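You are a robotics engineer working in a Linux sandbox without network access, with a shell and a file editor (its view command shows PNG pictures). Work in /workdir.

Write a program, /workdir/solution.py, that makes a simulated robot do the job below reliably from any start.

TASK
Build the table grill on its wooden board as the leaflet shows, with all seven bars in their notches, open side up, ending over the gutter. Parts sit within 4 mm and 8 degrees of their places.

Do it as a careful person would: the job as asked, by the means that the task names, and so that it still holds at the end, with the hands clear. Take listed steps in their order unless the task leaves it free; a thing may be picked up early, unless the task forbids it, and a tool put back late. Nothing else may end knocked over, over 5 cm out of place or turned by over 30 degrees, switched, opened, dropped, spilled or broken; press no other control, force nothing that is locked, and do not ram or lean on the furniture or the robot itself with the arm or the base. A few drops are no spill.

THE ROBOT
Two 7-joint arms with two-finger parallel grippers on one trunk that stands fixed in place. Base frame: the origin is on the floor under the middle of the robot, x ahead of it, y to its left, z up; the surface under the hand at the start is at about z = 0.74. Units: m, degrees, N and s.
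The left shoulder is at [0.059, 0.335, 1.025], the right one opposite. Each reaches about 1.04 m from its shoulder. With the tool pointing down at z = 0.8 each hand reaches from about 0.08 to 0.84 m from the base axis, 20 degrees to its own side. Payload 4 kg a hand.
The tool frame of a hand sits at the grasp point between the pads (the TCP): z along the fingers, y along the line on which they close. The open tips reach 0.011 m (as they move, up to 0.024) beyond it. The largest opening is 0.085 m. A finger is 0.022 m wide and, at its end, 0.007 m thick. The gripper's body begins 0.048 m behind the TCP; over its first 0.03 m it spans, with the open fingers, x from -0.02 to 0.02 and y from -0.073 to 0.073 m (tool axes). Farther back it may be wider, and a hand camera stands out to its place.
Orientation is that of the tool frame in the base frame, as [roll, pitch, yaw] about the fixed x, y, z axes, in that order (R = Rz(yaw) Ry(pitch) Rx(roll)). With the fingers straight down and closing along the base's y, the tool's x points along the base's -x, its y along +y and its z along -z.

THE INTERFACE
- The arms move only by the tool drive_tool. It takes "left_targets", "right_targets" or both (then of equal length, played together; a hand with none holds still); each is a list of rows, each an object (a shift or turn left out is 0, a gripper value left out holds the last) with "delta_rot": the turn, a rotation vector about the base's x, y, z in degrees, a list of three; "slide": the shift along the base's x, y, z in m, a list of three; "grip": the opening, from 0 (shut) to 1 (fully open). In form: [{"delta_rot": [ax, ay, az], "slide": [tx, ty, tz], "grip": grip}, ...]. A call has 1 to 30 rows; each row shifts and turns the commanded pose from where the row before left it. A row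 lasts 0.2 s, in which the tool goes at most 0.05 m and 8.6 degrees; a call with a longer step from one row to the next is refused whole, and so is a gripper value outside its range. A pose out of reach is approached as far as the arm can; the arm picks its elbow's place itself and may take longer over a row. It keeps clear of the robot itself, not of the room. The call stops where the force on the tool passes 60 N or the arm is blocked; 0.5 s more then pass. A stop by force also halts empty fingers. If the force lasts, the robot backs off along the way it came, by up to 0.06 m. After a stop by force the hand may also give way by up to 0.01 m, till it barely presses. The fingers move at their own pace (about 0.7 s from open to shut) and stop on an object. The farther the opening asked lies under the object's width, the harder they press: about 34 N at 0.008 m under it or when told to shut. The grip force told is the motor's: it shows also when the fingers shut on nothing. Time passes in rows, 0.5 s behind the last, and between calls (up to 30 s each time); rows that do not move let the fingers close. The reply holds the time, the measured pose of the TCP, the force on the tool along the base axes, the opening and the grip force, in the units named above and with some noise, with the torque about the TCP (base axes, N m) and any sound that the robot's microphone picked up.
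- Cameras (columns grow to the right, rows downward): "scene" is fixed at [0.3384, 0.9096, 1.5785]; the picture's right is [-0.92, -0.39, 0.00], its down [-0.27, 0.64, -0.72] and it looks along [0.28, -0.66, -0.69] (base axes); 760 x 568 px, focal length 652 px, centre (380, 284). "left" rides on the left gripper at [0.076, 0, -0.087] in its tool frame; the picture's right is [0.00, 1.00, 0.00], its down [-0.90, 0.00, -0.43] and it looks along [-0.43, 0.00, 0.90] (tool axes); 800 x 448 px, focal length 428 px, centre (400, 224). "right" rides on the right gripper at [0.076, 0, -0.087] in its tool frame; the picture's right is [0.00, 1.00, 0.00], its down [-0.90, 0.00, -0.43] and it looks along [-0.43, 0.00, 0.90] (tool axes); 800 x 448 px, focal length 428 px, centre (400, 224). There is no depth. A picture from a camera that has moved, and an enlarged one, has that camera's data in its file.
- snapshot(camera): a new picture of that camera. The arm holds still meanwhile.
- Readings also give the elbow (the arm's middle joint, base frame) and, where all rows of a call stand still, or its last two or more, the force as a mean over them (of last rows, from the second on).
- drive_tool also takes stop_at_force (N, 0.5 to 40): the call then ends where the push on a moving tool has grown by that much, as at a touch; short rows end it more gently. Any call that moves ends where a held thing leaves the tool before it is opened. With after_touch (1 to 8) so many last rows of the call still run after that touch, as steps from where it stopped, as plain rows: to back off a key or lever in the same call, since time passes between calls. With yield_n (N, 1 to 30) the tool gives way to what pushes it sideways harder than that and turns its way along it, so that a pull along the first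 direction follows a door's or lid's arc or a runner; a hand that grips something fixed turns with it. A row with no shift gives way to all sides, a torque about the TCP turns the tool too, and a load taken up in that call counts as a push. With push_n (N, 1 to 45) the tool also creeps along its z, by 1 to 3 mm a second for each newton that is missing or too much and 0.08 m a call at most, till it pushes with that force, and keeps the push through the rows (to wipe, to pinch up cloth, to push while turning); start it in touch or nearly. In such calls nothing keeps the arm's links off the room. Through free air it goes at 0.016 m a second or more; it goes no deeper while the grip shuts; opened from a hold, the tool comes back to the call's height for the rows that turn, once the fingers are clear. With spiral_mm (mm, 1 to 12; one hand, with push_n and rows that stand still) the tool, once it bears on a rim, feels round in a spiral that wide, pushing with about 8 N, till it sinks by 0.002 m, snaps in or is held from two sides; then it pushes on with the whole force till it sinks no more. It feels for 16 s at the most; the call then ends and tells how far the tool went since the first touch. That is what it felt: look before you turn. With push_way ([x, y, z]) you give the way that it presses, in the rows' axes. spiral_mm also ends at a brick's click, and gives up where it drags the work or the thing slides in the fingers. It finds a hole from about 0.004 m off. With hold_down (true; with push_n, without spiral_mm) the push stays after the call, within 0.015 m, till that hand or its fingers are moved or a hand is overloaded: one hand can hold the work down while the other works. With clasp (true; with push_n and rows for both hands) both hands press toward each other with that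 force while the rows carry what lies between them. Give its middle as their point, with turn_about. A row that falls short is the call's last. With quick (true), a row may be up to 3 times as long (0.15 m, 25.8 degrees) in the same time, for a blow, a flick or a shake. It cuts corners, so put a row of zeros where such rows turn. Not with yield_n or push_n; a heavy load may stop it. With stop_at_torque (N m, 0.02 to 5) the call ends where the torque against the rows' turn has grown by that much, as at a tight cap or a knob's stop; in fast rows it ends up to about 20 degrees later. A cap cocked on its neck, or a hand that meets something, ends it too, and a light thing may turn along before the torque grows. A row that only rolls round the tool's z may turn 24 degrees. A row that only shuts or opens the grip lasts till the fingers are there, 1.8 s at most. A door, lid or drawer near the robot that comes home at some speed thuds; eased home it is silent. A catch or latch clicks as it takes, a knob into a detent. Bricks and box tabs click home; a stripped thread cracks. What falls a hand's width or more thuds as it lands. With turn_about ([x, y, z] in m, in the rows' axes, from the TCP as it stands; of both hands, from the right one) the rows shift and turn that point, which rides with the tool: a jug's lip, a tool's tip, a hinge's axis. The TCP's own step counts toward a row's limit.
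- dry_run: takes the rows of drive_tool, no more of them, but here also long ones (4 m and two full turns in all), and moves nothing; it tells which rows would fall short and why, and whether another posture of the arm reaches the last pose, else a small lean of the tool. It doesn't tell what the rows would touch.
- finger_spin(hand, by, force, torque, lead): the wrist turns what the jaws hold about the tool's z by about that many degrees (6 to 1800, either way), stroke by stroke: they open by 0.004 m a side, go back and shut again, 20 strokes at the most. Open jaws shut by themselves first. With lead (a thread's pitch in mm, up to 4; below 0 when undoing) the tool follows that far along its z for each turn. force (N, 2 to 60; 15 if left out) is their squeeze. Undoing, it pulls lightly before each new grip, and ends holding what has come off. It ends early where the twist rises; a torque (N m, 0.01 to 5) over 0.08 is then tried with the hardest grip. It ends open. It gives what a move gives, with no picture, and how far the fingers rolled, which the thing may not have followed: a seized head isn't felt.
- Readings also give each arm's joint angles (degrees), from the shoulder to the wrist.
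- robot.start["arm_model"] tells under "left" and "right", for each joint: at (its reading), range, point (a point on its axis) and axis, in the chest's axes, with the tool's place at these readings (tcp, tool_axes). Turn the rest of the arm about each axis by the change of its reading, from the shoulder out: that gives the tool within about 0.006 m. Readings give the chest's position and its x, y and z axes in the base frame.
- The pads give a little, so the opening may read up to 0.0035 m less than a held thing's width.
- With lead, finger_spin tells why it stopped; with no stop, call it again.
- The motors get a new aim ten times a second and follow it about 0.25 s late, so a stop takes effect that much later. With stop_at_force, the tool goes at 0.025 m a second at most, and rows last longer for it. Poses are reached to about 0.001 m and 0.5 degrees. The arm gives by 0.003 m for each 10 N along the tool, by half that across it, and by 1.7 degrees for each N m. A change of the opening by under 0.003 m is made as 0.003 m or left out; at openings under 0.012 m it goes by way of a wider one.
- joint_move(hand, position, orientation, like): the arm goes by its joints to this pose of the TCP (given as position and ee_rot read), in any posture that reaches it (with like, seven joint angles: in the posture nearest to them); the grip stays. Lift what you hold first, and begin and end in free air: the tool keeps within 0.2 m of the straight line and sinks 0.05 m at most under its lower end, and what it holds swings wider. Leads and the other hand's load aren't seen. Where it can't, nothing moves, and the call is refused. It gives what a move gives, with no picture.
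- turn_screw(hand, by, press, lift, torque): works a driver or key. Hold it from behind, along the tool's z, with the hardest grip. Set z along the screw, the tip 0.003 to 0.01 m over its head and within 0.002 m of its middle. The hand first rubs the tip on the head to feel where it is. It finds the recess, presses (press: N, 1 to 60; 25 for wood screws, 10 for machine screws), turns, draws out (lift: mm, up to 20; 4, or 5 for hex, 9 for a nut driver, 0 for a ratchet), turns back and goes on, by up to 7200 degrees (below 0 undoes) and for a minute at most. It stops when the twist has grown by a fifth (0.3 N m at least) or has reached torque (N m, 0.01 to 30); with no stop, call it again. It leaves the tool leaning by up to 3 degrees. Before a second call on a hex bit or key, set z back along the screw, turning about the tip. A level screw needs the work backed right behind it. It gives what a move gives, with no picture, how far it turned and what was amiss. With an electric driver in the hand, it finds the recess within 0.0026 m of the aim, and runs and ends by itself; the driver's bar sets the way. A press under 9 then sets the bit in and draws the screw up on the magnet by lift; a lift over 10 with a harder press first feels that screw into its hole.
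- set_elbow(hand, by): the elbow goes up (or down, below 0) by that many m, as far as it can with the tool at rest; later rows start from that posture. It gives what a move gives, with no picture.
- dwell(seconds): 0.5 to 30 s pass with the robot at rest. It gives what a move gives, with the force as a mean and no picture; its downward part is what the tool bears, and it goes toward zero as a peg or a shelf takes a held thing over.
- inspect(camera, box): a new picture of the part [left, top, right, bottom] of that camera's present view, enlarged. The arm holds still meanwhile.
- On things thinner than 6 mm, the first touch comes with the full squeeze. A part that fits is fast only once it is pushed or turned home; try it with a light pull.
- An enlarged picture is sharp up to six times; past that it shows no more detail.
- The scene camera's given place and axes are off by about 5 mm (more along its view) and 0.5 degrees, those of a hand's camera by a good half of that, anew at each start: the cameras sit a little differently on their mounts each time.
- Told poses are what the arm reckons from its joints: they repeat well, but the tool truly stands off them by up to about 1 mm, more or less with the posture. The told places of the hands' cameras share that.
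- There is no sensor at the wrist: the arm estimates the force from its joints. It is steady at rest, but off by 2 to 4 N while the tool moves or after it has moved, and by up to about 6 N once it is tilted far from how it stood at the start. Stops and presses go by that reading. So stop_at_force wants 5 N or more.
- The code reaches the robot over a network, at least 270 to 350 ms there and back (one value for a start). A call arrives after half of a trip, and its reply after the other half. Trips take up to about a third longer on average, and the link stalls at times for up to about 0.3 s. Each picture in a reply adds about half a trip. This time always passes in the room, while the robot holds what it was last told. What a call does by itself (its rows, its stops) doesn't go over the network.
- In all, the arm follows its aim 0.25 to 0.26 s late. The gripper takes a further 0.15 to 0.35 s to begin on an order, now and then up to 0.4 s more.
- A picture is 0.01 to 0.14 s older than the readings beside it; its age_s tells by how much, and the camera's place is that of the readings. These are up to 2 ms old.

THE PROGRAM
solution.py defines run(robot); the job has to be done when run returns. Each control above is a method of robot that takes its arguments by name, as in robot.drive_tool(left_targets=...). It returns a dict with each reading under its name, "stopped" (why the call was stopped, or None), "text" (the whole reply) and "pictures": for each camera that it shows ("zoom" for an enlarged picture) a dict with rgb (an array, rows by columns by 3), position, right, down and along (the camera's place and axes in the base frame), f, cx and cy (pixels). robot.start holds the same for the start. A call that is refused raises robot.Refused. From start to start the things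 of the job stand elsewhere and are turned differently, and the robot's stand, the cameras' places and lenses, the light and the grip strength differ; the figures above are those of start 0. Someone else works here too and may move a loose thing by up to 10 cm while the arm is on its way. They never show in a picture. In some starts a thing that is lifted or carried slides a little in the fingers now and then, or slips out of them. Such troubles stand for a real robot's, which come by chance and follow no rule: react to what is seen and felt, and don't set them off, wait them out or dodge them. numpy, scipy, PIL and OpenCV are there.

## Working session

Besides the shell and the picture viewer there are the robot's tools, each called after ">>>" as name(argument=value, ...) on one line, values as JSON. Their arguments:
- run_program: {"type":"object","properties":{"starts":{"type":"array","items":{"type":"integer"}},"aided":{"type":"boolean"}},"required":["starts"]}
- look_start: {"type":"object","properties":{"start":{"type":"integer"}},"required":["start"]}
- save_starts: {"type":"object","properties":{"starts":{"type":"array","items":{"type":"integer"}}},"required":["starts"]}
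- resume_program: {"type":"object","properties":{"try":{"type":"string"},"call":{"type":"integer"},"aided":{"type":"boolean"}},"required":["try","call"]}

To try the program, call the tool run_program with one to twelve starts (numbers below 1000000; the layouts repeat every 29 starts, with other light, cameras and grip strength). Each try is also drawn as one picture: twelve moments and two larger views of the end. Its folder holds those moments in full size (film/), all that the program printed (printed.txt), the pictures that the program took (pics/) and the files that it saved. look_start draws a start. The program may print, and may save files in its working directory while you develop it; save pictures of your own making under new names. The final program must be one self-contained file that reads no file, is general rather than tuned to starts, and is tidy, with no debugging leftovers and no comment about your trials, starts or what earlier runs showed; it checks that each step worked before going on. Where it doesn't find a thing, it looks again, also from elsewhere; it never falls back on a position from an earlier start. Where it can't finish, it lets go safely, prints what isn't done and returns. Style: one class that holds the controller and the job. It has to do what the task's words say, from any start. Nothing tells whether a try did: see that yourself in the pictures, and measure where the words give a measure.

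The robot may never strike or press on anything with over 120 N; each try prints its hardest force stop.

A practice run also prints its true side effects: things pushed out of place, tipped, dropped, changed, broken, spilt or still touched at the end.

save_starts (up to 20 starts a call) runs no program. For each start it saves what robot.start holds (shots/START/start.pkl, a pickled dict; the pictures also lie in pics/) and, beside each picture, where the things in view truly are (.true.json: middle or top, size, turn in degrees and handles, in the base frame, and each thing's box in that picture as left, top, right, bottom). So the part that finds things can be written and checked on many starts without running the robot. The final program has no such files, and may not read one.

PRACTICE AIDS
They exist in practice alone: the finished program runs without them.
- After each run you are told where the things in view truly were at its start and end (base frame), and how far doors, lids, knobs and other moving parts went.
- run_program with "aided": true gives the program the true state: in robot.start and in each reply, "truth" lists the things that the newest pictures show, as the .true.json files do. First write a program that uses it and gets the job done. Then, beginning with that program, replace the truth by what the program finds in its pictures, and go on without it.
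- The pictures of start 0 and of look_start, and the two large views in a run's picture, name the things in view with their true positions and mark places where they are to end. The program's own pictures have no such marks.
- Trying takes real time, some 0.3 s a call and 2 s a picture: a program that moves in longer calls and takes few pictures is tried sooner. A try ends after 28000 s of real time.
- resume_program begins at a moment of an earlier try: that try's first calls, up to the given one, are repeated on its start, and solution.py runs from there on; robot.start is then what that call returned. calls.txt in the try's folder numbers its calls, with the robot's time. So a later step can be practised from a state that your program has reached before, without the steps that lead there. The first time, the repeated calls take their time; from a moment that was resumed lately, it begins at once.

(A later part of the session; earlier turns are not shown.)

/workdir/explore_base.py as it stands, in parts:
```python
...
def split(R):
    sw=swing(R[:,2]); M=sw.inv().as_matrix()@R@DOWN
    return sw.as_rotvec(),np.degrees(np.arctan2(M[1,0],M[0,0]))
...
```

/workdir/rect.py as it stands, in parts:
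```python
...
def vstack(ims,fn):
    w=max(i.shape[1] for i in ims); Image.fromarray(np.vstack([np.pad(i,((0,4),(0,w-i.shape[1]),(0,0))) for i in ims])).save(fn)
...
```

>>> run_program(starts=[15,16,17,18,42,100])

```text
start 15: the program ran to its end; ended at 1064 s after 484 calls; force stops 0; side effects: none; picture: runs/024_start15/film.png
truly, at the start (base frame, m): wooden grill board middle [0.615, 0.15, 0.752], turned -90.0 degrees; steel grill leg middle [0.593, 0.39, 0.772], turned -152.0 degrees; steel grill leg middle [0.496, 0.149, 0.757], turned 65.0 degrees; steel grill leg middle [0.483, 0.377, 0.772], turned -159.0 degrees; steel grill leg middle [0.51, -0.136, 0.772], turned 42.0 degrees; black fire pan middle [0.719, 0.48, 0.78], turned -90.0 degrees; brown ember pan middle [0.482, 0.505, 0.752], turned -91.0 degrees; brass grease gutter middle [0.771, 0.202, 0.75], turned -87.0 degrees; notched rail middle [0.674, -0.178, 0.765], turned -93.0 degrees; notched rail middle [0.722, -0.181, 0.765], turned -93.0 degrees; steel channel bar middle [0.508, -0.211, 0.748], turned 85.0 degrees; steel channel bar middle [0.547, -0.077, 0.748], turned -88.0 degrees; steel channel bar middle [0.87, -0.116, 0.748], turned 169.0 degrees; steel channel bar middle [0.433, -0.084, 0.748], turned -1.0 degrees; steel channel bar middle [0.631, -0.385, 0.748], turned 97.0 degrees; steel channel bar middle [0.547, -0.254, 0.748], turned -92.0 degrees
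truly, at the end (base frame, m): wooden grill board middle [0.615, 0.15, 0.752], turned -90.0 degrees; steel grill leg middle [0.675, 0.255, 0.784], turned 103.0 degrees; steel grill leg middle [0.555, 0.045, 0.784], turned -61.0 degrees; steel grill leg middle [0.556, 0.255, 0.784], turned -159.0 degrees; steel grill leg middle [0.675, 0.045, 0.784], turned -18.0 degrees; black fire pan middle [0.6, 0.15, 0.844], turned -90.0 degrees; brown ember pan middle [0.616, 0.151, 0.819], turned 90.0 degrees; brass grease gutter middle [0.521, 0.15, 0.841], turned 90.0 degrees; notched rail middle [0.664, 0.15, 0.851], turned -90.0 degrees; notched rail middle [0.568, 0.15, 0.851], turned -90.0 degrees; steel channel bar middle [0.607, 0.117, 0.868], turned -90.0 degrees; steel channel bar middle [0.607, 0.249, 0.868], turned -90.0 degrees; steel channel bar middle [0.607, 0.052, 0.868], turned 90.0 degrees; steel channel bar middle [0.607, 0.216, 0.868], turned 90.0 degrees; steel channel bar middle [0.607, 0.15, 0.868], turned -90.0 degrees; steel channel bar middle [0.606, 0.084, 0.868], turned 89.0 degrees
solution.py:1883: UserWarning: Gimbal lock detected. Setting third angle to zero since it is not possible to uniquely determine all angles.
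  if after: after(self, r, *a, **k)
solution.py:1376: UserWarning: Gimbal lock detected. Setting third angle to zero since it is not possible to uniquely determine all angles.
  return fit_pose(views, SHAPES[thing.kind], thing.pose, sigma, outlines(self.others(thing)),
203 TROUBLE pick the leg is not where it was
255 TROUBLE pick the leg is not where it was
end 1063.6 seated 16

start 16: the program ran to its end; ended at 1050 s after 504 calls; force stops 0; side effects: none; picture: runs/024_start16/film.png
truly, at the start (base frame, m): wooden grill board middle [0.664, -0.037, 0.752], turned -89.0 degrees; steel grill leg middle [0.528, 0.094, 0.772], turned -122.0 degrees; steel grill leg middle [0.537, -0.18, 0.772], turned 84.0 degrees; steel grill leg middle [0.561, 0.142, 0.772], turned -33.0 degrees; steel grill leg middle [0.468, -0.222, 0.772], turned -122.0 degrees; black fire pan middle [0.723, 0.295, 0.78], turned 72.0 degrees; brown ember pan middle [0.53, 0.267, 0.752], turned -91.0 degrees; brass grease gutter middle [0.789, -0.062, 0.75], turned -88.0 degrees; notched rail middle [0.766, -0.4, 0.765], turned -93.0 degrees; notched rail middle [0.814, -0.403, 0.765], turned -93.0 degrees; steel channel bar middle [0.584, -0.225, 0.748], turned -89.0 degrees; steel channel bar middle [0.85, -0.149, 0.748], turned 167.0 degrees; steel channel bar middle [0.623, -0.335, 0.748], turned -80.0 degrees; steel channel bar middle [0.632, -0.281, 0.748], turned -86.0 degrees; steel channel bar middle [0.584, -0.391, 0.748], turned 92.0 degrees; steel channel bar middle [0.572, -0.601, 0.748], turned 133.0 degrees
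truly, at the end (base frame, m): wooden grill board middle [0.664, -0.037, 0.752], turned -89.0 degrees; steel grill leg middle [0.603, 0.067, 0.784], turned -46.0 degrees; steel grill leg middle [0.726, -0.141, 0.784], turned -6.0 degrees; steel grill leg middle [0.722, 0.069, 0.784], turned -16.0 degrees; steel grill leg middle [0.606, -0.143, 0.784], turned -106.0 degrees; black fire pan middle [0.649, -0.038, 0.844], turned -89.0 degrees; brown ember pan middle [0.665, -0.038, 0.819], turned -89.0 degrees; brass grease gutter middle [0.57, -0.04, 0.841], turned -89.0 degrees; notched rail middle [0.713, -0.037, 0.851], turned -89.0 degrees; notched rail middle [0.617, -0.039, 0.851], turned -89.0 degrees; steel channel bar middle [0.655, 0.061, 0.868], turned -89.0 degrees; steel channel bar middle [0.657, -0.104, 0.868], turned 91.0 degrees; steel channel bar middle [0.655, -0.005, 0.868], turned -89.0 degrees; steel channel bar middle [0.655, 0.028, 0.868], turned -89.0 degrees; steel channel bar middle [0.656, -0.037, 0.868], turned 91.0 degrees; steel channel bar middle [0.658, -0.137, 0.868], turned -89.0 degrees
840 TROUBLE drive the fingers are empty
end 1049.5 seated 16

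start 17: the program ran to its end; ended at 1004 s after 491 calls; force stops 0; side effects: none; picture: runs/024_start17/film.png
truly, at the start (base frame, m): wooden grill board middle [0.618, 0.13, 0.752], turned -95.0 degrees; steel grill leg middle [0.512, 0.323, 0.772], turned 37.0 degrees; steel grill leg middle [0.45, 0.239, 0.772], turned -144.0 degrees; steel grill leg middle [0.479, -0.018, 0.772], turned 132.0 degrees; steel grill leg middle [0.584, -0.125, 0.772], turned -82.0 degrees; black fire pan middle [0.689, 0.465, 0.78], turned -1.0 degrees; brown ember pan middle [0.48, 0.462, 0.752], turned 74.0 degrees; brass grease gutter middle [0.799, 0.122, 0.75], turned -85.0 degrees; notched rail middle [0.699, -0.214, 0.765], turned -77.0 degrees; notched rail middle [0.746, -0.203, 0.765], turned -77.0 degrees; steel channel bar middle [0.54, -0.076, 0.748], turned -93.0 degrees; steel channel bar middle [0.408, -0.19, 0.748], turned 0.0 degrees; steel channel bar middle [0.539, -0.167, 0.748], turned -85.0 degrees; steel channel bar middle [0.519, -0.217, 0.748], turned -91.0 degrees; steel channel bar middle [0.55, -0.254, 0.748], turned -91.0 degrees; steel channel bar middle [0.63, -0.429, 0.748], turned -72.0 degrees
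truly, at the end (base frame, m): wooden grill board middle [0.618, 0.13, 0.752], turned -95.0 degrees; steel grill leg middle [0.568, 0.24, 0.784], turned -134.0 degrees; steel grill leg middle [0.549, 0.031, 0.784], turned 106.0 degrees; steel grill leg middle [0.668, 0.02, 0.784], turned -118.0 degrees; black fire pan middle [0.603, 0.131, 0.844], turned -95.0 degrees; brown ember pan middle [0.62, 0.13, 0.819], turned -95.0 degrees; brass grease gutter middle [0.525, 0.138, 0.841], turned -96.0 degrees; notched rail middle [0.667, 0.125, 0.851], turned -95.0 degrees; notched rail middle [0.572, 0.133, 0.851], turned -95.0 degrees; steel channel bar middle [0.619, 0.229, 0.868], turned -95.0 degrees; steel channel bar middle [0.613, 0.163, 0.868], turned 85.0 degrees; steel channel bar middle [0.616, 0.196, 0.868], turned -95.0 degrees; steel channel bar middle [0.602, 0.032, 0.868], turned -95.0 degrees; steel channel bar middle [0.604, 0.065, 0.868], turned -95.0 degrees; steel channel bar middle [0.612, 0.13, 0.868], turned -95.0 degrees; steel channel bar middle [0.607, 0.097, 0.868], turned -95.0 degrees
197 TROUBLE check_hold the leg is not between the fingers
429 TROUBLE pick the hand met something on its way to the gutter
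end 1003.9 seated 16

start 18: the program ran to its end; ended at 1044 s after 528 calls; force stops 0; side effects: none; picture: runs/024_start18/film.png
truly, at the start (base frame, m): wooden grill board middle [0.631, 0.089, 0.752], turned -92.0 degrees; steel grill leg middle [0.724, -0.085, 0.772], turned -8.0 degrees; steel grill leg middle [0.452, 0.286, 0.772], turned -107.0 degrees; steel grill leg middle [0.407, 0.007, 0.772], turned 101.0 degrees; steel grill leg middle [0.521, 0.285, 0.772], turned 106.0 degrees; black fire pan middle [0.684, 0.391, 0.78], turned -78.0 degrees; brown ember pan middle [0.483, 0.416, 0.752], turned -87.0 degrees; brass grease gutter middle [0.765, 0.111, 0.75], turned -89.0 degrees; notched rail middle [0.676, -0.261, 0.765], turned -81.0 degrees; notched rail middle [0.724, -0.254, 0.765], turned -81.0 degrees; steel channel bar middle [0.534, -0.075, 0.748], turned -89.0 degrees; steel channel bar middle [0.554, -0.115, 0.748], turned -91.0 degrees; steel channel bar middle [0.525, -0.161, 0.748], turned -81.0 degrees; steel channel bar middle [0.526, -0.21, 0.748], turned -89.0 degrees; steel channel bar middle [0.547, -0.249, 0.748], turned -89.0 degrees; steel channel bar middle [0.509, -0.301, 0.748], turned -97.0 degrees
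truly, at the end (base frame, m): wooden grill board middle [0.631, 0.089, 0.752], turned -92.0 degrees; steel grill leg middle [0.687, -0.018, 0.784], turned -10.0 degrees; steel grill leg middle [0.567, -0.014, 0.784], turned 114.0 degrees; black fire pan middle [0.616, 0.09, 0.844], turned -92.0 degrees; brown ember pan middle [0.633, 0.089, 0.819], turned 88.0 degrees; brass grease gutter middle [0.539, 0.093, 0.841], turned -92.0 degrees; notched rail middle [0.585, 0.091, 0.851], turned -92.0 degrees; notched rail middle [0.681, 0.087, 0.851], turned -92.0 degrees; steel channel bar middle [0.627, 0.188, 0.868], turned -92.0 degrees; steel channel bar middle [0.625, 0.155, 0.868], turned -93.0 degrees; steel channel bar middle [0.624, 0.122, 0.868], turned -93.0 degrees; steel channel bar middle [0.621, 0.023, 0.868], turned -92.0 degrees; steel channel bar middle [0.623, 0.057, 0.868], turned -92.0 degrees; steel channel bar middle [0.624, 0.089, 0.868], turned 88.0 degrees; steel channel bar middle [0.619, -0.01, 0.868], turned -93.0 degrees; pine rail rest middle [0.699, -0.257, 0.75], turned -81.0 degrees
802 TROUBLE check_hold the bar is not between the fingers
end 1044.2 seated 16

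start 42: the program ran to its end; ended at 876 s after 430 calls; force stops 0; side effects: none; picture: runs/024_start42/film.png
truly, at the start (base frame, m): wooden grill board middle [0.547, 0.068, 0.752], turned -94.0 degrees; steel grill leg middle [0.366, 0.174, 0.772], turned -96.0 degrees; steel grill leg middle [0.417, 0.2, 0.772], turned 120.0 degrees; steel grill leg middle [0.358, 0.063, 0.772], turned 139.0 degrees; steel grill leg middle [0.357, 0.114, 0.772], turned -18.0 degrees; black fire pan middle [0.663, 0.388, 0.78], turned -82.0 degrees; brown ember pan middle [0.431, 0.363, 0.752], turned -78.0 degrees; brass grease gutter middle [0.7, 0.062, 0.75], turned 91.0 degrees; notched rail middle [0.679, -0.263, 0.765], turned -82.0 degrees; notched rail middle [0.726, -0.256, 0.765], turned -82.0 degrees; steel channel bar middle [0.478, -0.132, 0.748], turned -89.0 degrees; steel channel bar middle [0.447, -0.171, 0.748], turned -90.0 degrees; steel channel bar middle [0.532, -0.256, 0.748], turned -92.0 degrees; steel channel bar middle [0.366, -0.057, 0.748], turned -1.0 degrees; steel channel bar middle [0.444, -0.298, 0.748], turned -88.0 degrees; steel channel bar middle [0.456, -0.337, 0.748], turned -91.0 degrees
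truly, at the end (base frame, m): wooden grill board middle [0.547, 0.068, 0.752], turned -94.0 degrees; steel grill leg middle [0.495, 0.176, 0.784], turned -85.0 degrees; steel grill leg middle [0.614, 0.169, 0.784], turned 26.0 degrees; steel grill leg middle [0.6, -0.041, 0.784], turned 136.0 degrees; steel grill leg middle [0.481, -0.034, 0.784], turned -22.0 degrees; black fire pan middle [0.532, 0.068, 0.844], turned -94.0 degrees; brown ember pan middle [0.548, 0.067, 0.819], turned 86.0 degrees; brass grease gutter middle [0.454, 0.074, 0.841], turned -94.0 degrees; notched rail middle [0.596, 0.063, 0.851], turned -94.0 degrees; notched rail middle [0.501, 0.07, 0.851], turned -94.0 degrees; steel channel bar middle [0.542, 0.101, 0.868], turned -94.0 degrees; steel channel bar middle [0.54, 0.068, 0.868], turned -94.0 degrees; steel channel bar middle [0.545, 0.134, 0.868], turned 86.0 degrees; steel channel bar middle [0.547, 0.167, 0.868], turned 86.0 degrees; steel channel bar middle [0.537, 0.035, 0.868], turned -94.0 degrees; steel channel bar middle [0.535, 0.002, 0.868], turned -94.0 degrees
end 876.2 seated 16

start 100: the program ran to its end; ended at 859 s after 412 calls; force stops 0; side effects: none; picture: runs/024_start100/film.png
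truly, at the start (base frame, m): wooden grill board middle [0.547, 0.068, 0.752], turned -94.0 degrees; steel grill leg middle [0.366, 0.174, 0.772], turned -96.0 degrees; steel grill leg middle [0.417, 0.2, 0.772], turned 120.0 degrees; steel grill leg middle [0.358, 0.063, 0.772], turned 139.0 degrees; steel grill leg middle [0.357, 0.114, 0.772], turned -18.0 degrees; black fire pan middle [0.663, 0.388, 0.78], turned -82.0 degrees; brown ember pan middle [0.431, 0.363, 0.752], turned -78.0 degrees; brass grease gutter middle [0.7, 0.062, 0.75], turned 91.0 degrees; notched rail middle [0.679, -0.263, 0.765], turned -82.0 degrees; notched rail middle [0.726, -0.256, 0.765], turned -82.0 degrees; steel channel bar middle [0.478, -0.132, 0.748], turned -89.0 degrees; steel channel bar middle [0.447, -0.171, 0.748], turned -90.0 degrees; steel channel bar middle [0.532, -0.256, 0.748], turned -92.0 degrees; steel channel bar middle [0.366, -0.057, 0.748], turned -1.0 degrees; steel channel bar middle [0.444, -0.298, 0.748], turned -88.0 degrees; steel channel bar middle [0.456, -0.337, 0.748], turned -91.0 degrees
truly, at the end (base frame, m): wooden grill board middle [0.547, 0.068, 0.752], turned -94.0 degrees; steel grill leg middle [0.494, 0.177, 0.784], turned -85.0 degrees; steel grill leg middle [0.614, 0.169, 0.784], turned 26.0 degrees; steel grill leg middle [0.601, -0.041, 0.784], turned 166.0 degrees; steel grill leg middle [0.481, -0.033, 0.784], turned -21.0 degrees; black fire pan middle [0.532, 0.068, 0.844], turned -93.0 degrees; brown ember pan middle [0.548, 0.067, 0.819], turned 86.0 degrees; brass grease gutter middle [0.455, 0.073, 0.841], turned -94.0 degrees; notched rail middle [0.596, 0.065, 0.851], turned -94.0 degrees; notched rail middle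 [0.5, 0.07, 0.851], turned -94.0 degrees; steel channel bar middle [0.541, 0.101, 0.868], turned -93.0 degrees; steel channel bar middle [0.54, 0.068, 0.868], turned -94.0 degrees; steel channel bar middle [0.543, 0.134, 0.868], turned 87.0 degrees; steel channel bar middle [0.546, 0.167, 0.868], turned 87.0 degrees; steel channel bar middle [0.538, 0.036, 0.868], turned -93.0 degrees; steel channel bar middle [0.535, 0.002, 0.868], turned -93.0 degrees
end 858.4 seated 16
```

```bash
cd /workdir; ls runs/024_start15/film | tail -5; for s in 15 16 17 18; do echo == $s; grep -n "TROUBLE\|HUNT#" runs/024_start$s/log.txt | cut -c1-170; done
```

```text
07_441s.png
08_551s.png
09_680s.png
10_901s.png
11_1064s.png
== 15
127: 203.2   TROUBLE in pick : the leg is not where it was
167: 254.7   TROUBLE in pick : the leg is not where it was
186: 315.7     HUNT#18 leg ev 107 q 0.53 w 0.50 [495.6 149.6 757.3|4.8 66.8 0.5]  around [614.36 150.43 764.  ] cpu 4.3
== 16
478: 840.5     TROUBLE in drive : the fingers are empty
497: 878.0     HUNT#79 bar ev 965 q 0.66 w 0.56 [596.3 -327.4 755.5|-179.5 0.1 23.5]  around [ 617.37 -333.97  740.  ] cpu 8.0
== 17
130: 197.1    TROUBLE in check_hold : the leg is not between the fingers
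154: 242.9     HUNT#17 leg ev 103 q 0.55 w 0.54 [477.7 -16.8 772.0|-0.1 -0.4 0.0]  around [479.97 -18.14 744.25] cpu 3.9
272: 429.0   TROUBLE in pick : the hand met something on its way to the gutter
292: 469.9     HUNT#34 gutter ev 403 q 0.65 w 0.58 [785.8 201.5 739.9|-0.4 0.1 95.6]  around [799.3  122.07 740.  ] cpu 6.4
== 18
475: 802.0    TROUBLE in check_hold : the bar is not between the fingers
496: 843.1     HUNT#80 bar ev 1431 q 0.78 w 0.72 [602.2 -408.6 743.6|56.6 -0.0 33.8]  around [ 546.96 -433.57  740.  ] cpu 7.1
```

View /workdir/runs/024_start15/film.png

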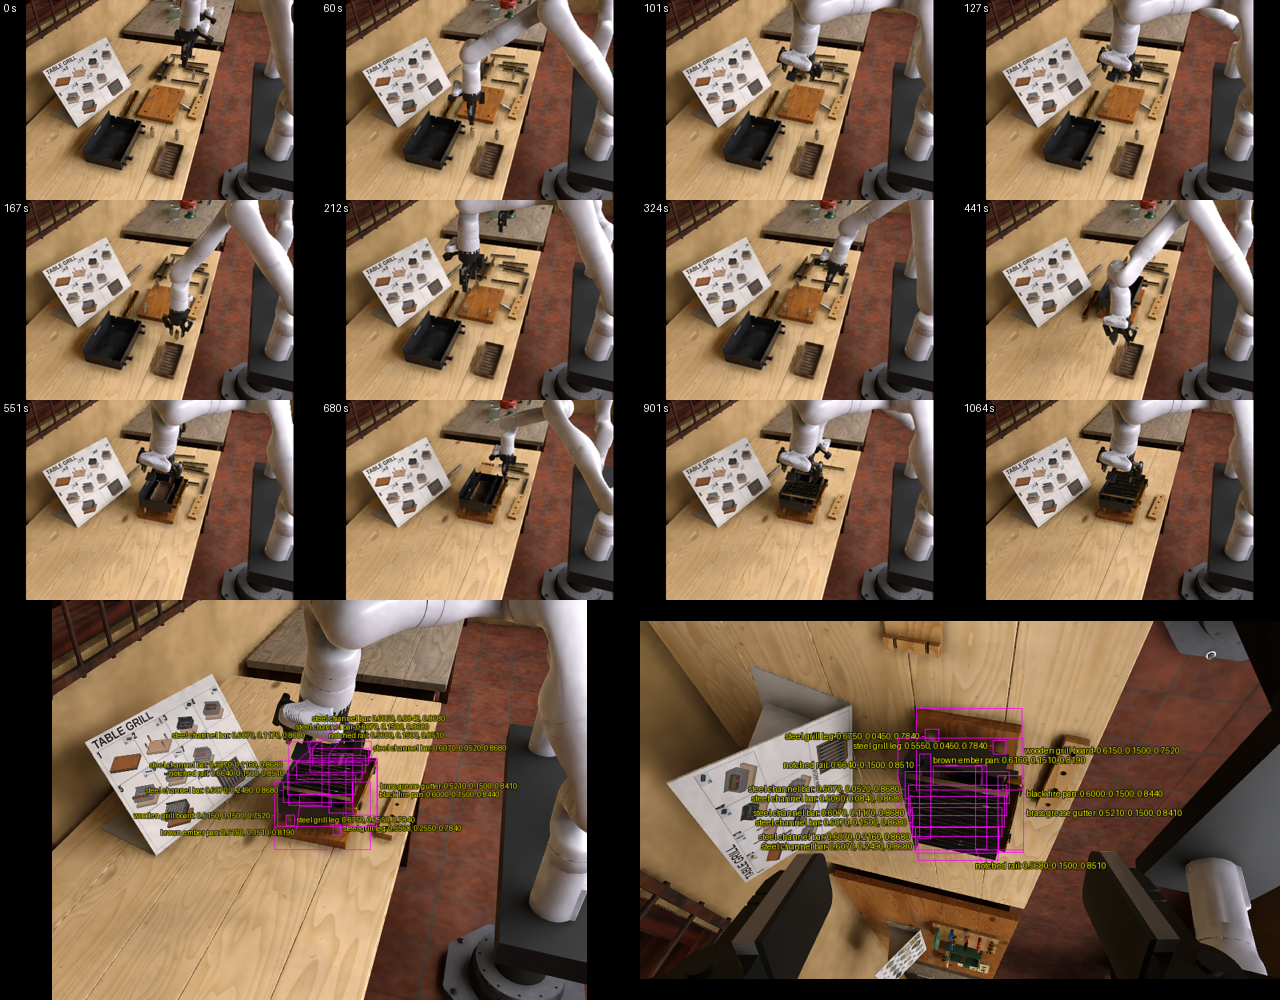

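```bash
cd /workdir; ls runs/024_start15/pics | tail -12; cat > tmp/endview.py <<'E'
import sys,glob,os,cv2,numpy as np
run=sys.argv[1]; tiles=[]
for s in sys.argv[2:]:
    fs=sorted(glob.glob(f'/workdir/runs/{run}_start{s}/pics/*.png'),key=lambda f:int(os.path.basename(f).split('_')[0]))
    own=[f for f in fs if 'zoom' not in f and 'scene' not in f][-1]; zoom=[f for f in fs if 'zoom' in f][-1]
    row=[]
    for f in (own,zoom):
        im=cv2.resize(cv2.imread(f),(800,448)); im=(255*(im/255.)**0.6).astype(np.uint8); cv2.putText(im,s,(10,30),0,1,(0,255,0),2); row.append(im)
    tiles.append(np.hstack(row))
cv2.imwrite('/workdir/tmp/m1.png',np.vstack(tiles))
E
./py tmp/endview.py 024 15 16 17 18
```

```text
523_left.json
523_left.png
525_zoom.json
525_zoom.png
526_left.json
526_left.png
527_zoom.json
527_zoom.png
528_left.json
528_left.png
529_zoom.json
529_zoom.png
```

View /workdir/tmp/m1.png

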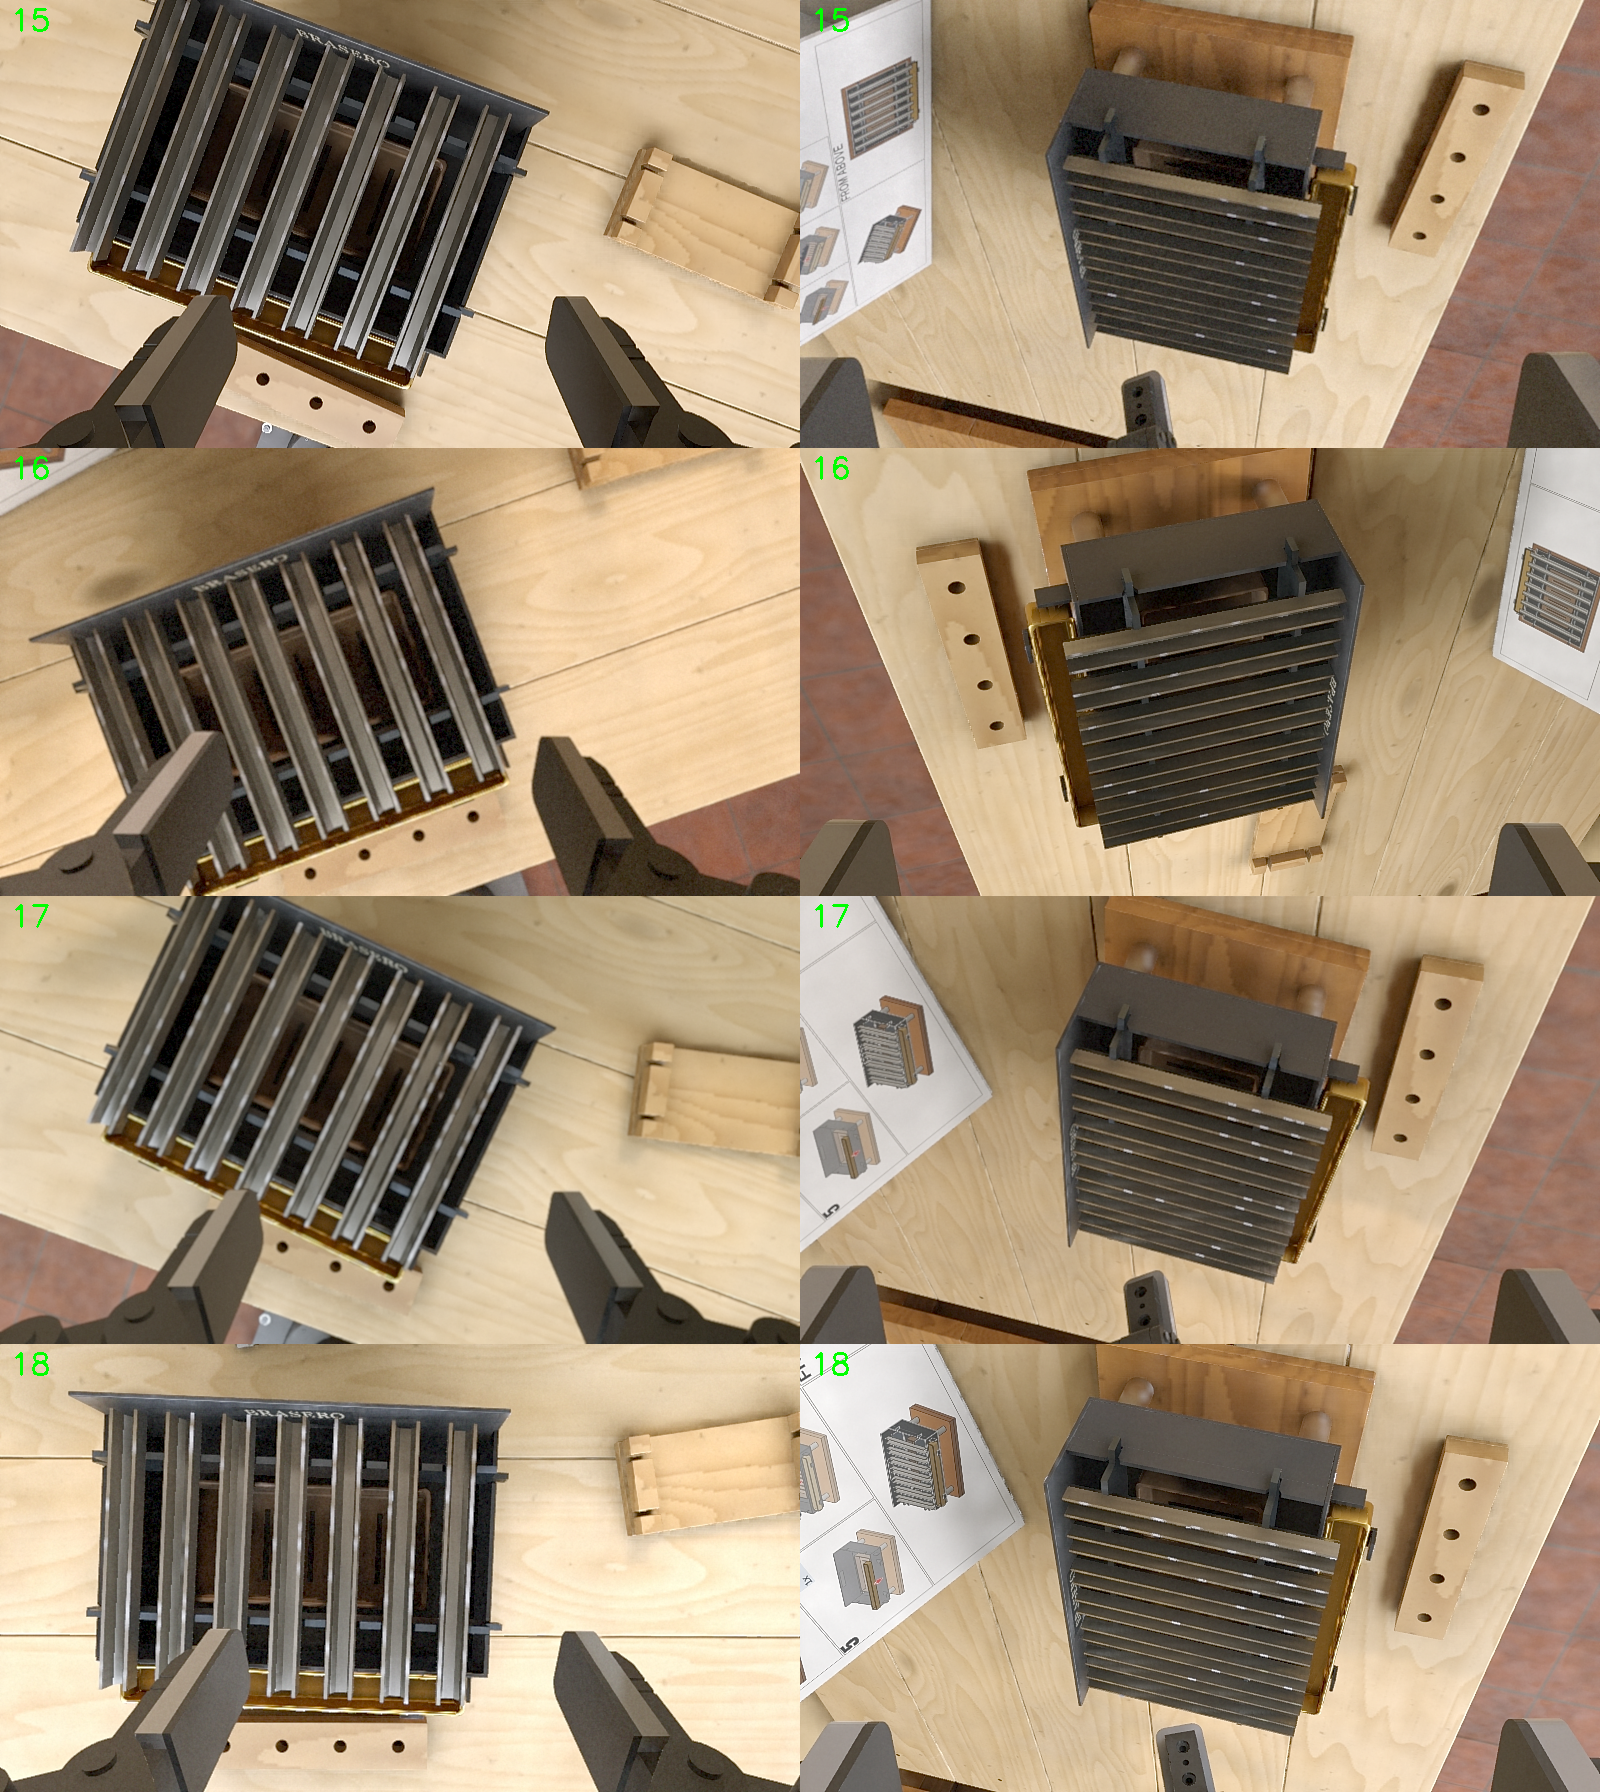

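```bash
cd /workdir; cat src/p0_head.py src/p1_shapes.py
```

```text
"""Builds the table grill: legs, fire pan, ember pan, gutter, rails and bars, in the leaflet's order.

Every part is known by its shape. The hand cameras find the parts by colour and fit the shapes to
the pictures' edges, on the table, in the hand and in their seats. Poses are 4 x 4 matrices in the
base frame (m); shapes are given in mm.
"""
import itertools
from contextlib import suppress
from functools import lru_cache
from types import SimpleNamespace

import cv2
import numpy as np
from scipy.spatial import ConvexHull
from scipy.spatial.transform import Rotation

MM = 0.001
DEG = np.pi / 180
TABLE = 0.74
UP = np.array([0.0, 0.0, 1.0])
HANDS = ("left", "right")
RANDOM = np.random.default_rng(0)


# ---------------------------------------------------------------- poses

def frame(position=(0, 0, 0), axes=np.eye(3)):
    pose = np.eye(4)
    pose[:3, :3], pose[:3, 3] = axes, position
    return pose


def shift(x=0.0, y=0.0, z=0.0):
    return frame((x, y, z))


def turn(axes, degrees):
    return frame(axes=Rotation.from_euler(axes, degrees, degrees=True).as_matrix())


def twist(x):
    """The pose of a shift x[:3] and a rotation vector x[3:]."""
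    return frame(x[:3], cv2.Rodrigues(np.asarray(x[3:6], float))[0])


def inverse(pose):
    return frame(-pose[:3, 3] @ pose[:3, :3], pose[:3, :3].T)


def carry(pose, points):
    return np.asarray(points) @ pose[:3, :3].T + pose[:3, 3]


def unit(vector):
    vector = np.asarray(vector, float)
    return vector / np.maximum(np.linalg.norm(vector, axis=-1, keepdims=True), 1e-12)


def heading(pose):
    return np.degrees(np.arctan2(pose[1, 0], pose[0, 0]))


def rotation_between(a, b):
    """The rotation vector (degrees, base axes) that turns pose a into pose b."""
    return Rotation.from_matrix(b[:3, :3] @ a[:3, :3].T).as_rotvec(degrees=True)


def spread(x=0.0, y=0.0, z=0.0, roll=0.0, pitch=0.0, yaw=0.0):
    """Standard deviations of a pose, from mm and degrees."""
    return np.array([x * MM, y * MM, z * MM, roll * DEG, pitch * DEG, yaw * DEG])


LEVEL, ON_SIDE, UPSIDE_DOWN, LYING = np.eye(4), turn("x", 90), turn("x", 180), turn("y", 90)


# ---------------------------------------------------------------- shapes

def box(x0, x1, y0, y1, z0, z1):
    return np.array(list(itertools.product((x0, x1), (y0, y1), (z0, z1))), float)


def prism(outline, axis, low, high):
    return np.array([np.insert(np.array(point, float), axis, end) for point in outline for end in (low, high)])


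def ring(radius, z, x=0.0, y=0.0, count=24):
    angles = np.arange(count) * 2 * np.pi / count
    return np.c_[x + radius * np.cos(angles), y + radius * np.sin(angles), np.full(count, z)]


def lathe(*profile):
    return np.vstack([ring(radius, z) for radius, z in profile])


def mirrored(pieces, axis):
    return pieces + [piece * np.where(np.arange(3) == axis, -1, 1) for piece in pieces]


def tray(length, width, height, wall, radius):
    """An open box with a rounded rim: its four walls, and its floor and round corners."""
    arc = np.linspace(0, np.pi, 9)
    section = np.vstack([[(-wall, 0), (-0.8, 0), (0, 0.8)],
                         np.c_[wall / 2 * (np.cos(arc) - 1), height + wall / 2 * (np.sin(arc) - 1)]])
    x, y = length / 2 - radius, width / 2 - radius
    corner = np.vstack([np.c_[(x, y) + np.outer(section[:, 0] + radius, (np.cos(a), np.sin(a))), section[:, 1]]
                        for a in arc[:5:2]])
    walls = mirrored([prism(section + (width / 2, 0), 0, -x, x)], 1) + mirrored([prism(section + (length / 2, 0), 1, -y, y)], 0)
    floor = box(wall - length / 2, length / 2 - wall, wall - width / 2, width / 2 - wall, 0, wall)
    return walls, mirrored(mirrored([corner], 0), 1) + [floor]


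def faces_and_edges(corners):
    """The planes of a convex piece, and its edges as (start, end, the two faces' normals)."""
    hull = ConvexHull(corners)
    planes = hull.equations
    edges = []
    for i, neighbours in enumerate(hull.neighbors):
        for j in neighbours[neighbours > i]:
            if planes[i, :3] @ planes[j, :3] < 0.9999:
                a, b = corners[np.intersect1d(hull.simplices[i], hull.simplices[j])]
                edges.append((a, b, planes[[i, j], :3]))
    return planes[np.unique(planes.round(5) + 0.0, axis=0, return_index=True)[1]], edges


def depth_outside(planes, points):
    """How far points lie outside the nearest of some convex pieces (below 0 inside)."""
    flat = np.reshape(points, (-1, 3)).T
    return np.min([(piece[:, :3] @ flat + piece[:, 3:]).max(0) for piece in planes], axis=0).reshape(np.shape(points)[:-1])


def make_shape(pieces, marks=(), pitch=1.5, fillers=()):
    """A shape with points along its edges, from convex pieces, outlines drawn on it (anticlockwise) and
    convex fillers, whose edges don't show."""
    hulls = [faces_and_edges(piece * MM) for piece in pieces]
    pieces = list(pieces) + list(fillers)
    planes = [faces_and_edges(piece * MM)[0] for piece in pieces]
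    lines = [(a * MM, b * MM, np.tile(unit(np.cross(mark[1] - mark[0], mark[2] - mark[1])), (2, 1)))
             for mark in marks for a, b in zip(mark, np.roll(mark, 1, 0))]
    points, tangents, normals = [], [], []
    for a, b, pair in [edge for hull in hulls for edge in hull[1]] + lines:
        count = max(1, round(np.linalg.norm(b - a) / (pitch * MM)))
        points.append(a + np.outer((np.arange(count) + 0.5) / count, b - a))
        tangents.append(np.tile(unit(b - a), (count, 1)))
        normals.append(np.tile(pair, (count, 1, 1)))
    edges = np.repeat(np.arange(len(points)), list(map(len, points)))
    points, tangents, normals = map(np.concatenate, (points, tangents, normals))
    outward = unit(normals.sum(1))
    across = np.cross(tangents, outward)
    angles = (np.arange(24) + 0.37) * np.pi / 12
    probes = points[:, None] + 0.3 * MM * (np.cos(angles)[:, None] * outward[:, None]
                                          + np.sin(angles)[:, None] * across[:, None])
    free = (depth_outside(planes, probes) > 0).sum(1)
    bend = np.einsum("ij,ij->i", normals[:, 0], normals[:, 1])
    drawn, rounded = bend > 0.99999, (bend > 0.9) & (bend <= 0.99999)
    keep = drawn | np.where(rounded, free >= 11, (free > 3) & (np.abs(free - 12) > 1))
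    corners = np.vstack(pieces) * MM
    inner = RANDOM.uniform(corners.min(0), corners.max(0), (10000, 3))
    inner = inner[depth_outside(planes, inner) < 0]
    return SimpleNamespace(inner=inner, probes=np.vstack([points[keep][::2], inner[:40]]),
                           planes=planes, pieces=[piece * MM for piece in pieces],
                           hull=corners[ConvexHull(corners).vertices], low=corners.min(0), high=corners.max(0),
                           points=points[keep], edges=edges[keep], tangents=tangents[keep], normals=normals[keep],
                           outward=outward[keep], rounded=rounded[keep], drawn=drawn[keep],
                           hollow=((free < 12) & ~rounded)[keep])


HOLES = [(x, y) for x in (-105, 105) for y in (-60, 60)]
NOTCHES = [33 * k for k in range(-3, 4)]


def board_shape():
    return make_shape([box(-135, 135, -90, 90, 0, 24)], [ring(5.4, 24, x, y) for x, y in HOLES], 2.0)


def leg_shape():
    pin = lathe((5, 20), (5, 30.8), (3.8, 32))
    return make_shape([lathe((8.5, -20), (9.5, -19), (9.5, 19), (8.5, 20))] + mirrored([pin], 2))


def pan_shape():
    """The fire pan: its back wall lies towards +y, the gutter's hooks towards -y."""
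    outer = [(77.5, 38), (50.6, 38), (50.6, 45.5), (52.5, 50), (77.5, 50)]
    inner = [(-45.4, 38), (45.4, 38), (45.4, 45.5), (43.5, 50), (-43.5, 50), (-45.4, 45.5)]
    side = mirrored([prism(outer, 0, 122.5, 125)], 1) + [
        prism(inner, 0, 122.5, 125), box(122.5, 125, -77.5, 77.5, 0, 38), box(87, 90, -30, 30, 3, 8),
        box(70, 86.3, -109.2, -80, 24.3, 26.7), box(70, 86.3, -111.8, -109.2, 24.3, 37.5), box(114.2, 116.6, -99.8, -80, 24, 38)]
    pieces = [box(-122.5, 122.5, -77.5, 77.5, 0, 3), box(-125, 125, 77.5, 80, 0, 79.6), box(-125, 125, -80, -77.5, 0, 50)]
    return make_shape(pieces + mirrored(side, 0) + mirrored([box(-60, 60, 44, 47, 3, 8)], 1),
                      [ring(6, 3, x, y) for x, y in HOLES], 2.0)


def ember_shape():
    stripes = [np.array([(x - 2, -26, 3), (x + 2, -26, 3), (x + 2, 26, 3), (x - 2, 26, 3)], float)
               for x in 16.5 * np.arange(-4, 5)]
    walls, fillers = tray(170, 84, 24, 3, 5)
    return make_shape(walls, stripes, 2.0, fillers)


def gutter_shape():
    walls, fillers = tray(222, 26, 20, 2.5, 4)
    return make_shape(walls, (), 1.5, fillers)


def tray_solid(length, width, height, wall):
    x, y = length / 2, width / 2
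    return make_shape([box(-x, x, -y, y, 0, wall)] + mirrored([box(-x, x, y - wall, y, 0, height)], 1)
                      + mirrored([box(x - wall, x, -y, y, 0, height)], 0), pitch=2.0)


def rail_shape():
    body = prism([(-118, 0), (118, 0), (121, 4), (121, 26), (-121, 26), (-121, 4)], 1, -2, 2)
    teeth = [prism([(x + 4.5, 26), (x + 28.5, 26), (x + 22.5, 35), (x + 10.5, 35)], 1, -2, 2) for x in NOTCHES[:-1]]
    end = [prism([(103.5, 26), (121, 26), (121, 35), (109.5, 35)], 1, -2, 2), box(121, 132, -2, 2, 8, 20)]
    return make_shape([body] + teeth + mirrored(end, 0), pitch=1.2)


def rack_shape(full):
    posts = [box(62, 78, -21, 21, 8, 24)] + mirrored([box(62, 78, 27, 41, 8, 24)], 1)
    rails = mirrored([piece / MM + (0, 24, 8) for piece in rail_shape().pieces], 1)
    return make_shape([box(-80, 80, -42, 42, 0, 8)] + mirrored(posts, 0) + rails * full, pitch=3.0)


def bar_shape():
    side = [prism([(4, 0), (8, 6), (6, 6.6), (3.2, 2)], 0, -82, 82),
            prism([(8, 6), (8, 16), (6, 16), (6, 6.6)], 0, -82, 82)]
    return make_shape([prism([(-4, 0), (4, 0), (3.2, 2), (-3.2, 2)], 0, -82, 82)] + mirrored(side, 1), pitch=1.2)


SHAPES = dict(board=board_shape(), leg=leg_shape(), pan=pan_shape(), ember=ember_shape(),
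              gutter=gutter_shape(), rail=rail_shape(), bar=bar_shape(),
              rack=rack_shape(False), full_rack=rack_shape(True),
              block=make_shape([box(-100, 100, -20, 20, 0, 20)], [ring(5.4, 20, x) for x in (-75, -25, 25, 75)], 2.0),
              leaflet=make_shape([prism([(0, 0), (0, 3), (152, 262), (152, 0)], 0, -215, 215)], pitch=4.0))
SOLIDS = dict(SHAPES, ember=tray_solid(170, 84, 24, 3), gutter=tray_solid(222, 26, 20, 2.5),
              bar=make_shape([SHAPES["bar"].hull / MM]),
              leg=make_shape([np.vstack([ring(radius, z * way, count=8) for way in (-1, 1)])
                              for radius, z in ((9.5, 20), (5, 32))]))


def middle_of(kind, pose):
    return carry(pose, (SHAPES[kind].low + SHAPES[kind].high) / 2)


def tip_reach(opening):
    """How far (mm) the fingertips lie beyond the TCP at this opening (mm)."""
    return np.sqrt(57.5 ** 2 - (opening / 2 - 5.7) ** 2) - 33


@lru_cache(None)
def gripper_shape(opening, whole=True):
    """The room that a hand (or only its fingers) takes at this opening (mm), in its tool frame."""
    y, tip = opening / 2, tip_reach(opening)
    knuckle = prism([(y + 2, tip - 6), (y + 10, tip - 6), (y + 13, tip - 10), (y + 31.5, tip - 48), (y + 2, tip - 48)],
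                    0, -8, 8)
    swing = 0.8 * (1 - opening / 85) - 0.12
    joint = np.array([30.6 + 31.7 * np.cos(swing), -83.6 + 31.7 * np.sin(swing)])
    links = prism([(y + 2, tip - 38), (y + 14, tip - 38), (y + 31.5, tip - 48), joint + (5, 5), joint + (7, -2), joint + (3, -7),
                   (36, -92), (8, -92), (8, -70)], 0, -14, 14)
    inner = prism([(y + 2, tip - 38), (y + 14, tip - 38), (y + 14, tip - 48), (24, -80), (8, -80), (8, -70)], 0, -20, 20)
    body = [box(-36, 36, -42, 42, -100, -70), box(-59, -30, -18, 18, -122, -82), box(36, 98, -24, 24, -116, -82),
            box(30, 78, -46, 46, -200, -134), np.vstack([ring(50, -100, count=8), ring(50, -350, count=8)])]
    return make_shape(mirrored([box(-11, 11, y, y + 8, tip - 37.5, tip), knuckle, links, inner], 1) + body * whole, pitch=4.0)


@lru_cache(None)
def pads_shape(opening):
    """The two finger pads as the hand's camera sees them, and what hides them in part."""
    y, tip = opening / 2 + 0.1, tip_reach(opening)
    outline = [(11, tip - 37.2)] + [(7 + 4 * np.cos(a), tip - 4 + 4 * np.sin(a)) for a in np.linspace(0, np.pi / 2, 5)]
    plate = prism(outline + [(-x, z) for x, z in outline], 1, y, y + 6.6)
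    backs = [np.array([(11, a, tip - 37.2), (11, b, tip - 37.2), (11, b, tip - 4), (11, a, tip - 4)])
             for a, b in ((y + 1.45, y + 6.6), (-y - 6.6, -y - 1.45))]
    cover = [box(-7, 7, y + 1.5, y + 13, tip - 50, tip - 6), box(-20, 20, y + 1, y + 32, tip - 60, tip - 38.5)]
    return make_shape(mirrored([plate], 1), backs, 1.0), make_shape(mirrored(cover, 1), pitch=9.0)


def gap(shape, pose, other, place, most=0.03):
    """About how far two shapes stand apart (below 0 where they overlap), but no more than most."""
    least = most
    for a, b, relative in ((shape, other, inverse(place) @ pose), (other, shape, inverse(pose) @ place)):
        hull = carry(relative, a.hull)
        if (hull.min(0) > b.high + least).any() or (hull.max(0) < b.low - least).any():
            return least
        points = carry(relative, a.probes)
        points = points[((points > b.low - most) & (points < b.high + most)).all(1)]
        if len(points):
            least = min(least, depth_outside(b.planes, points).min())
    return least
```

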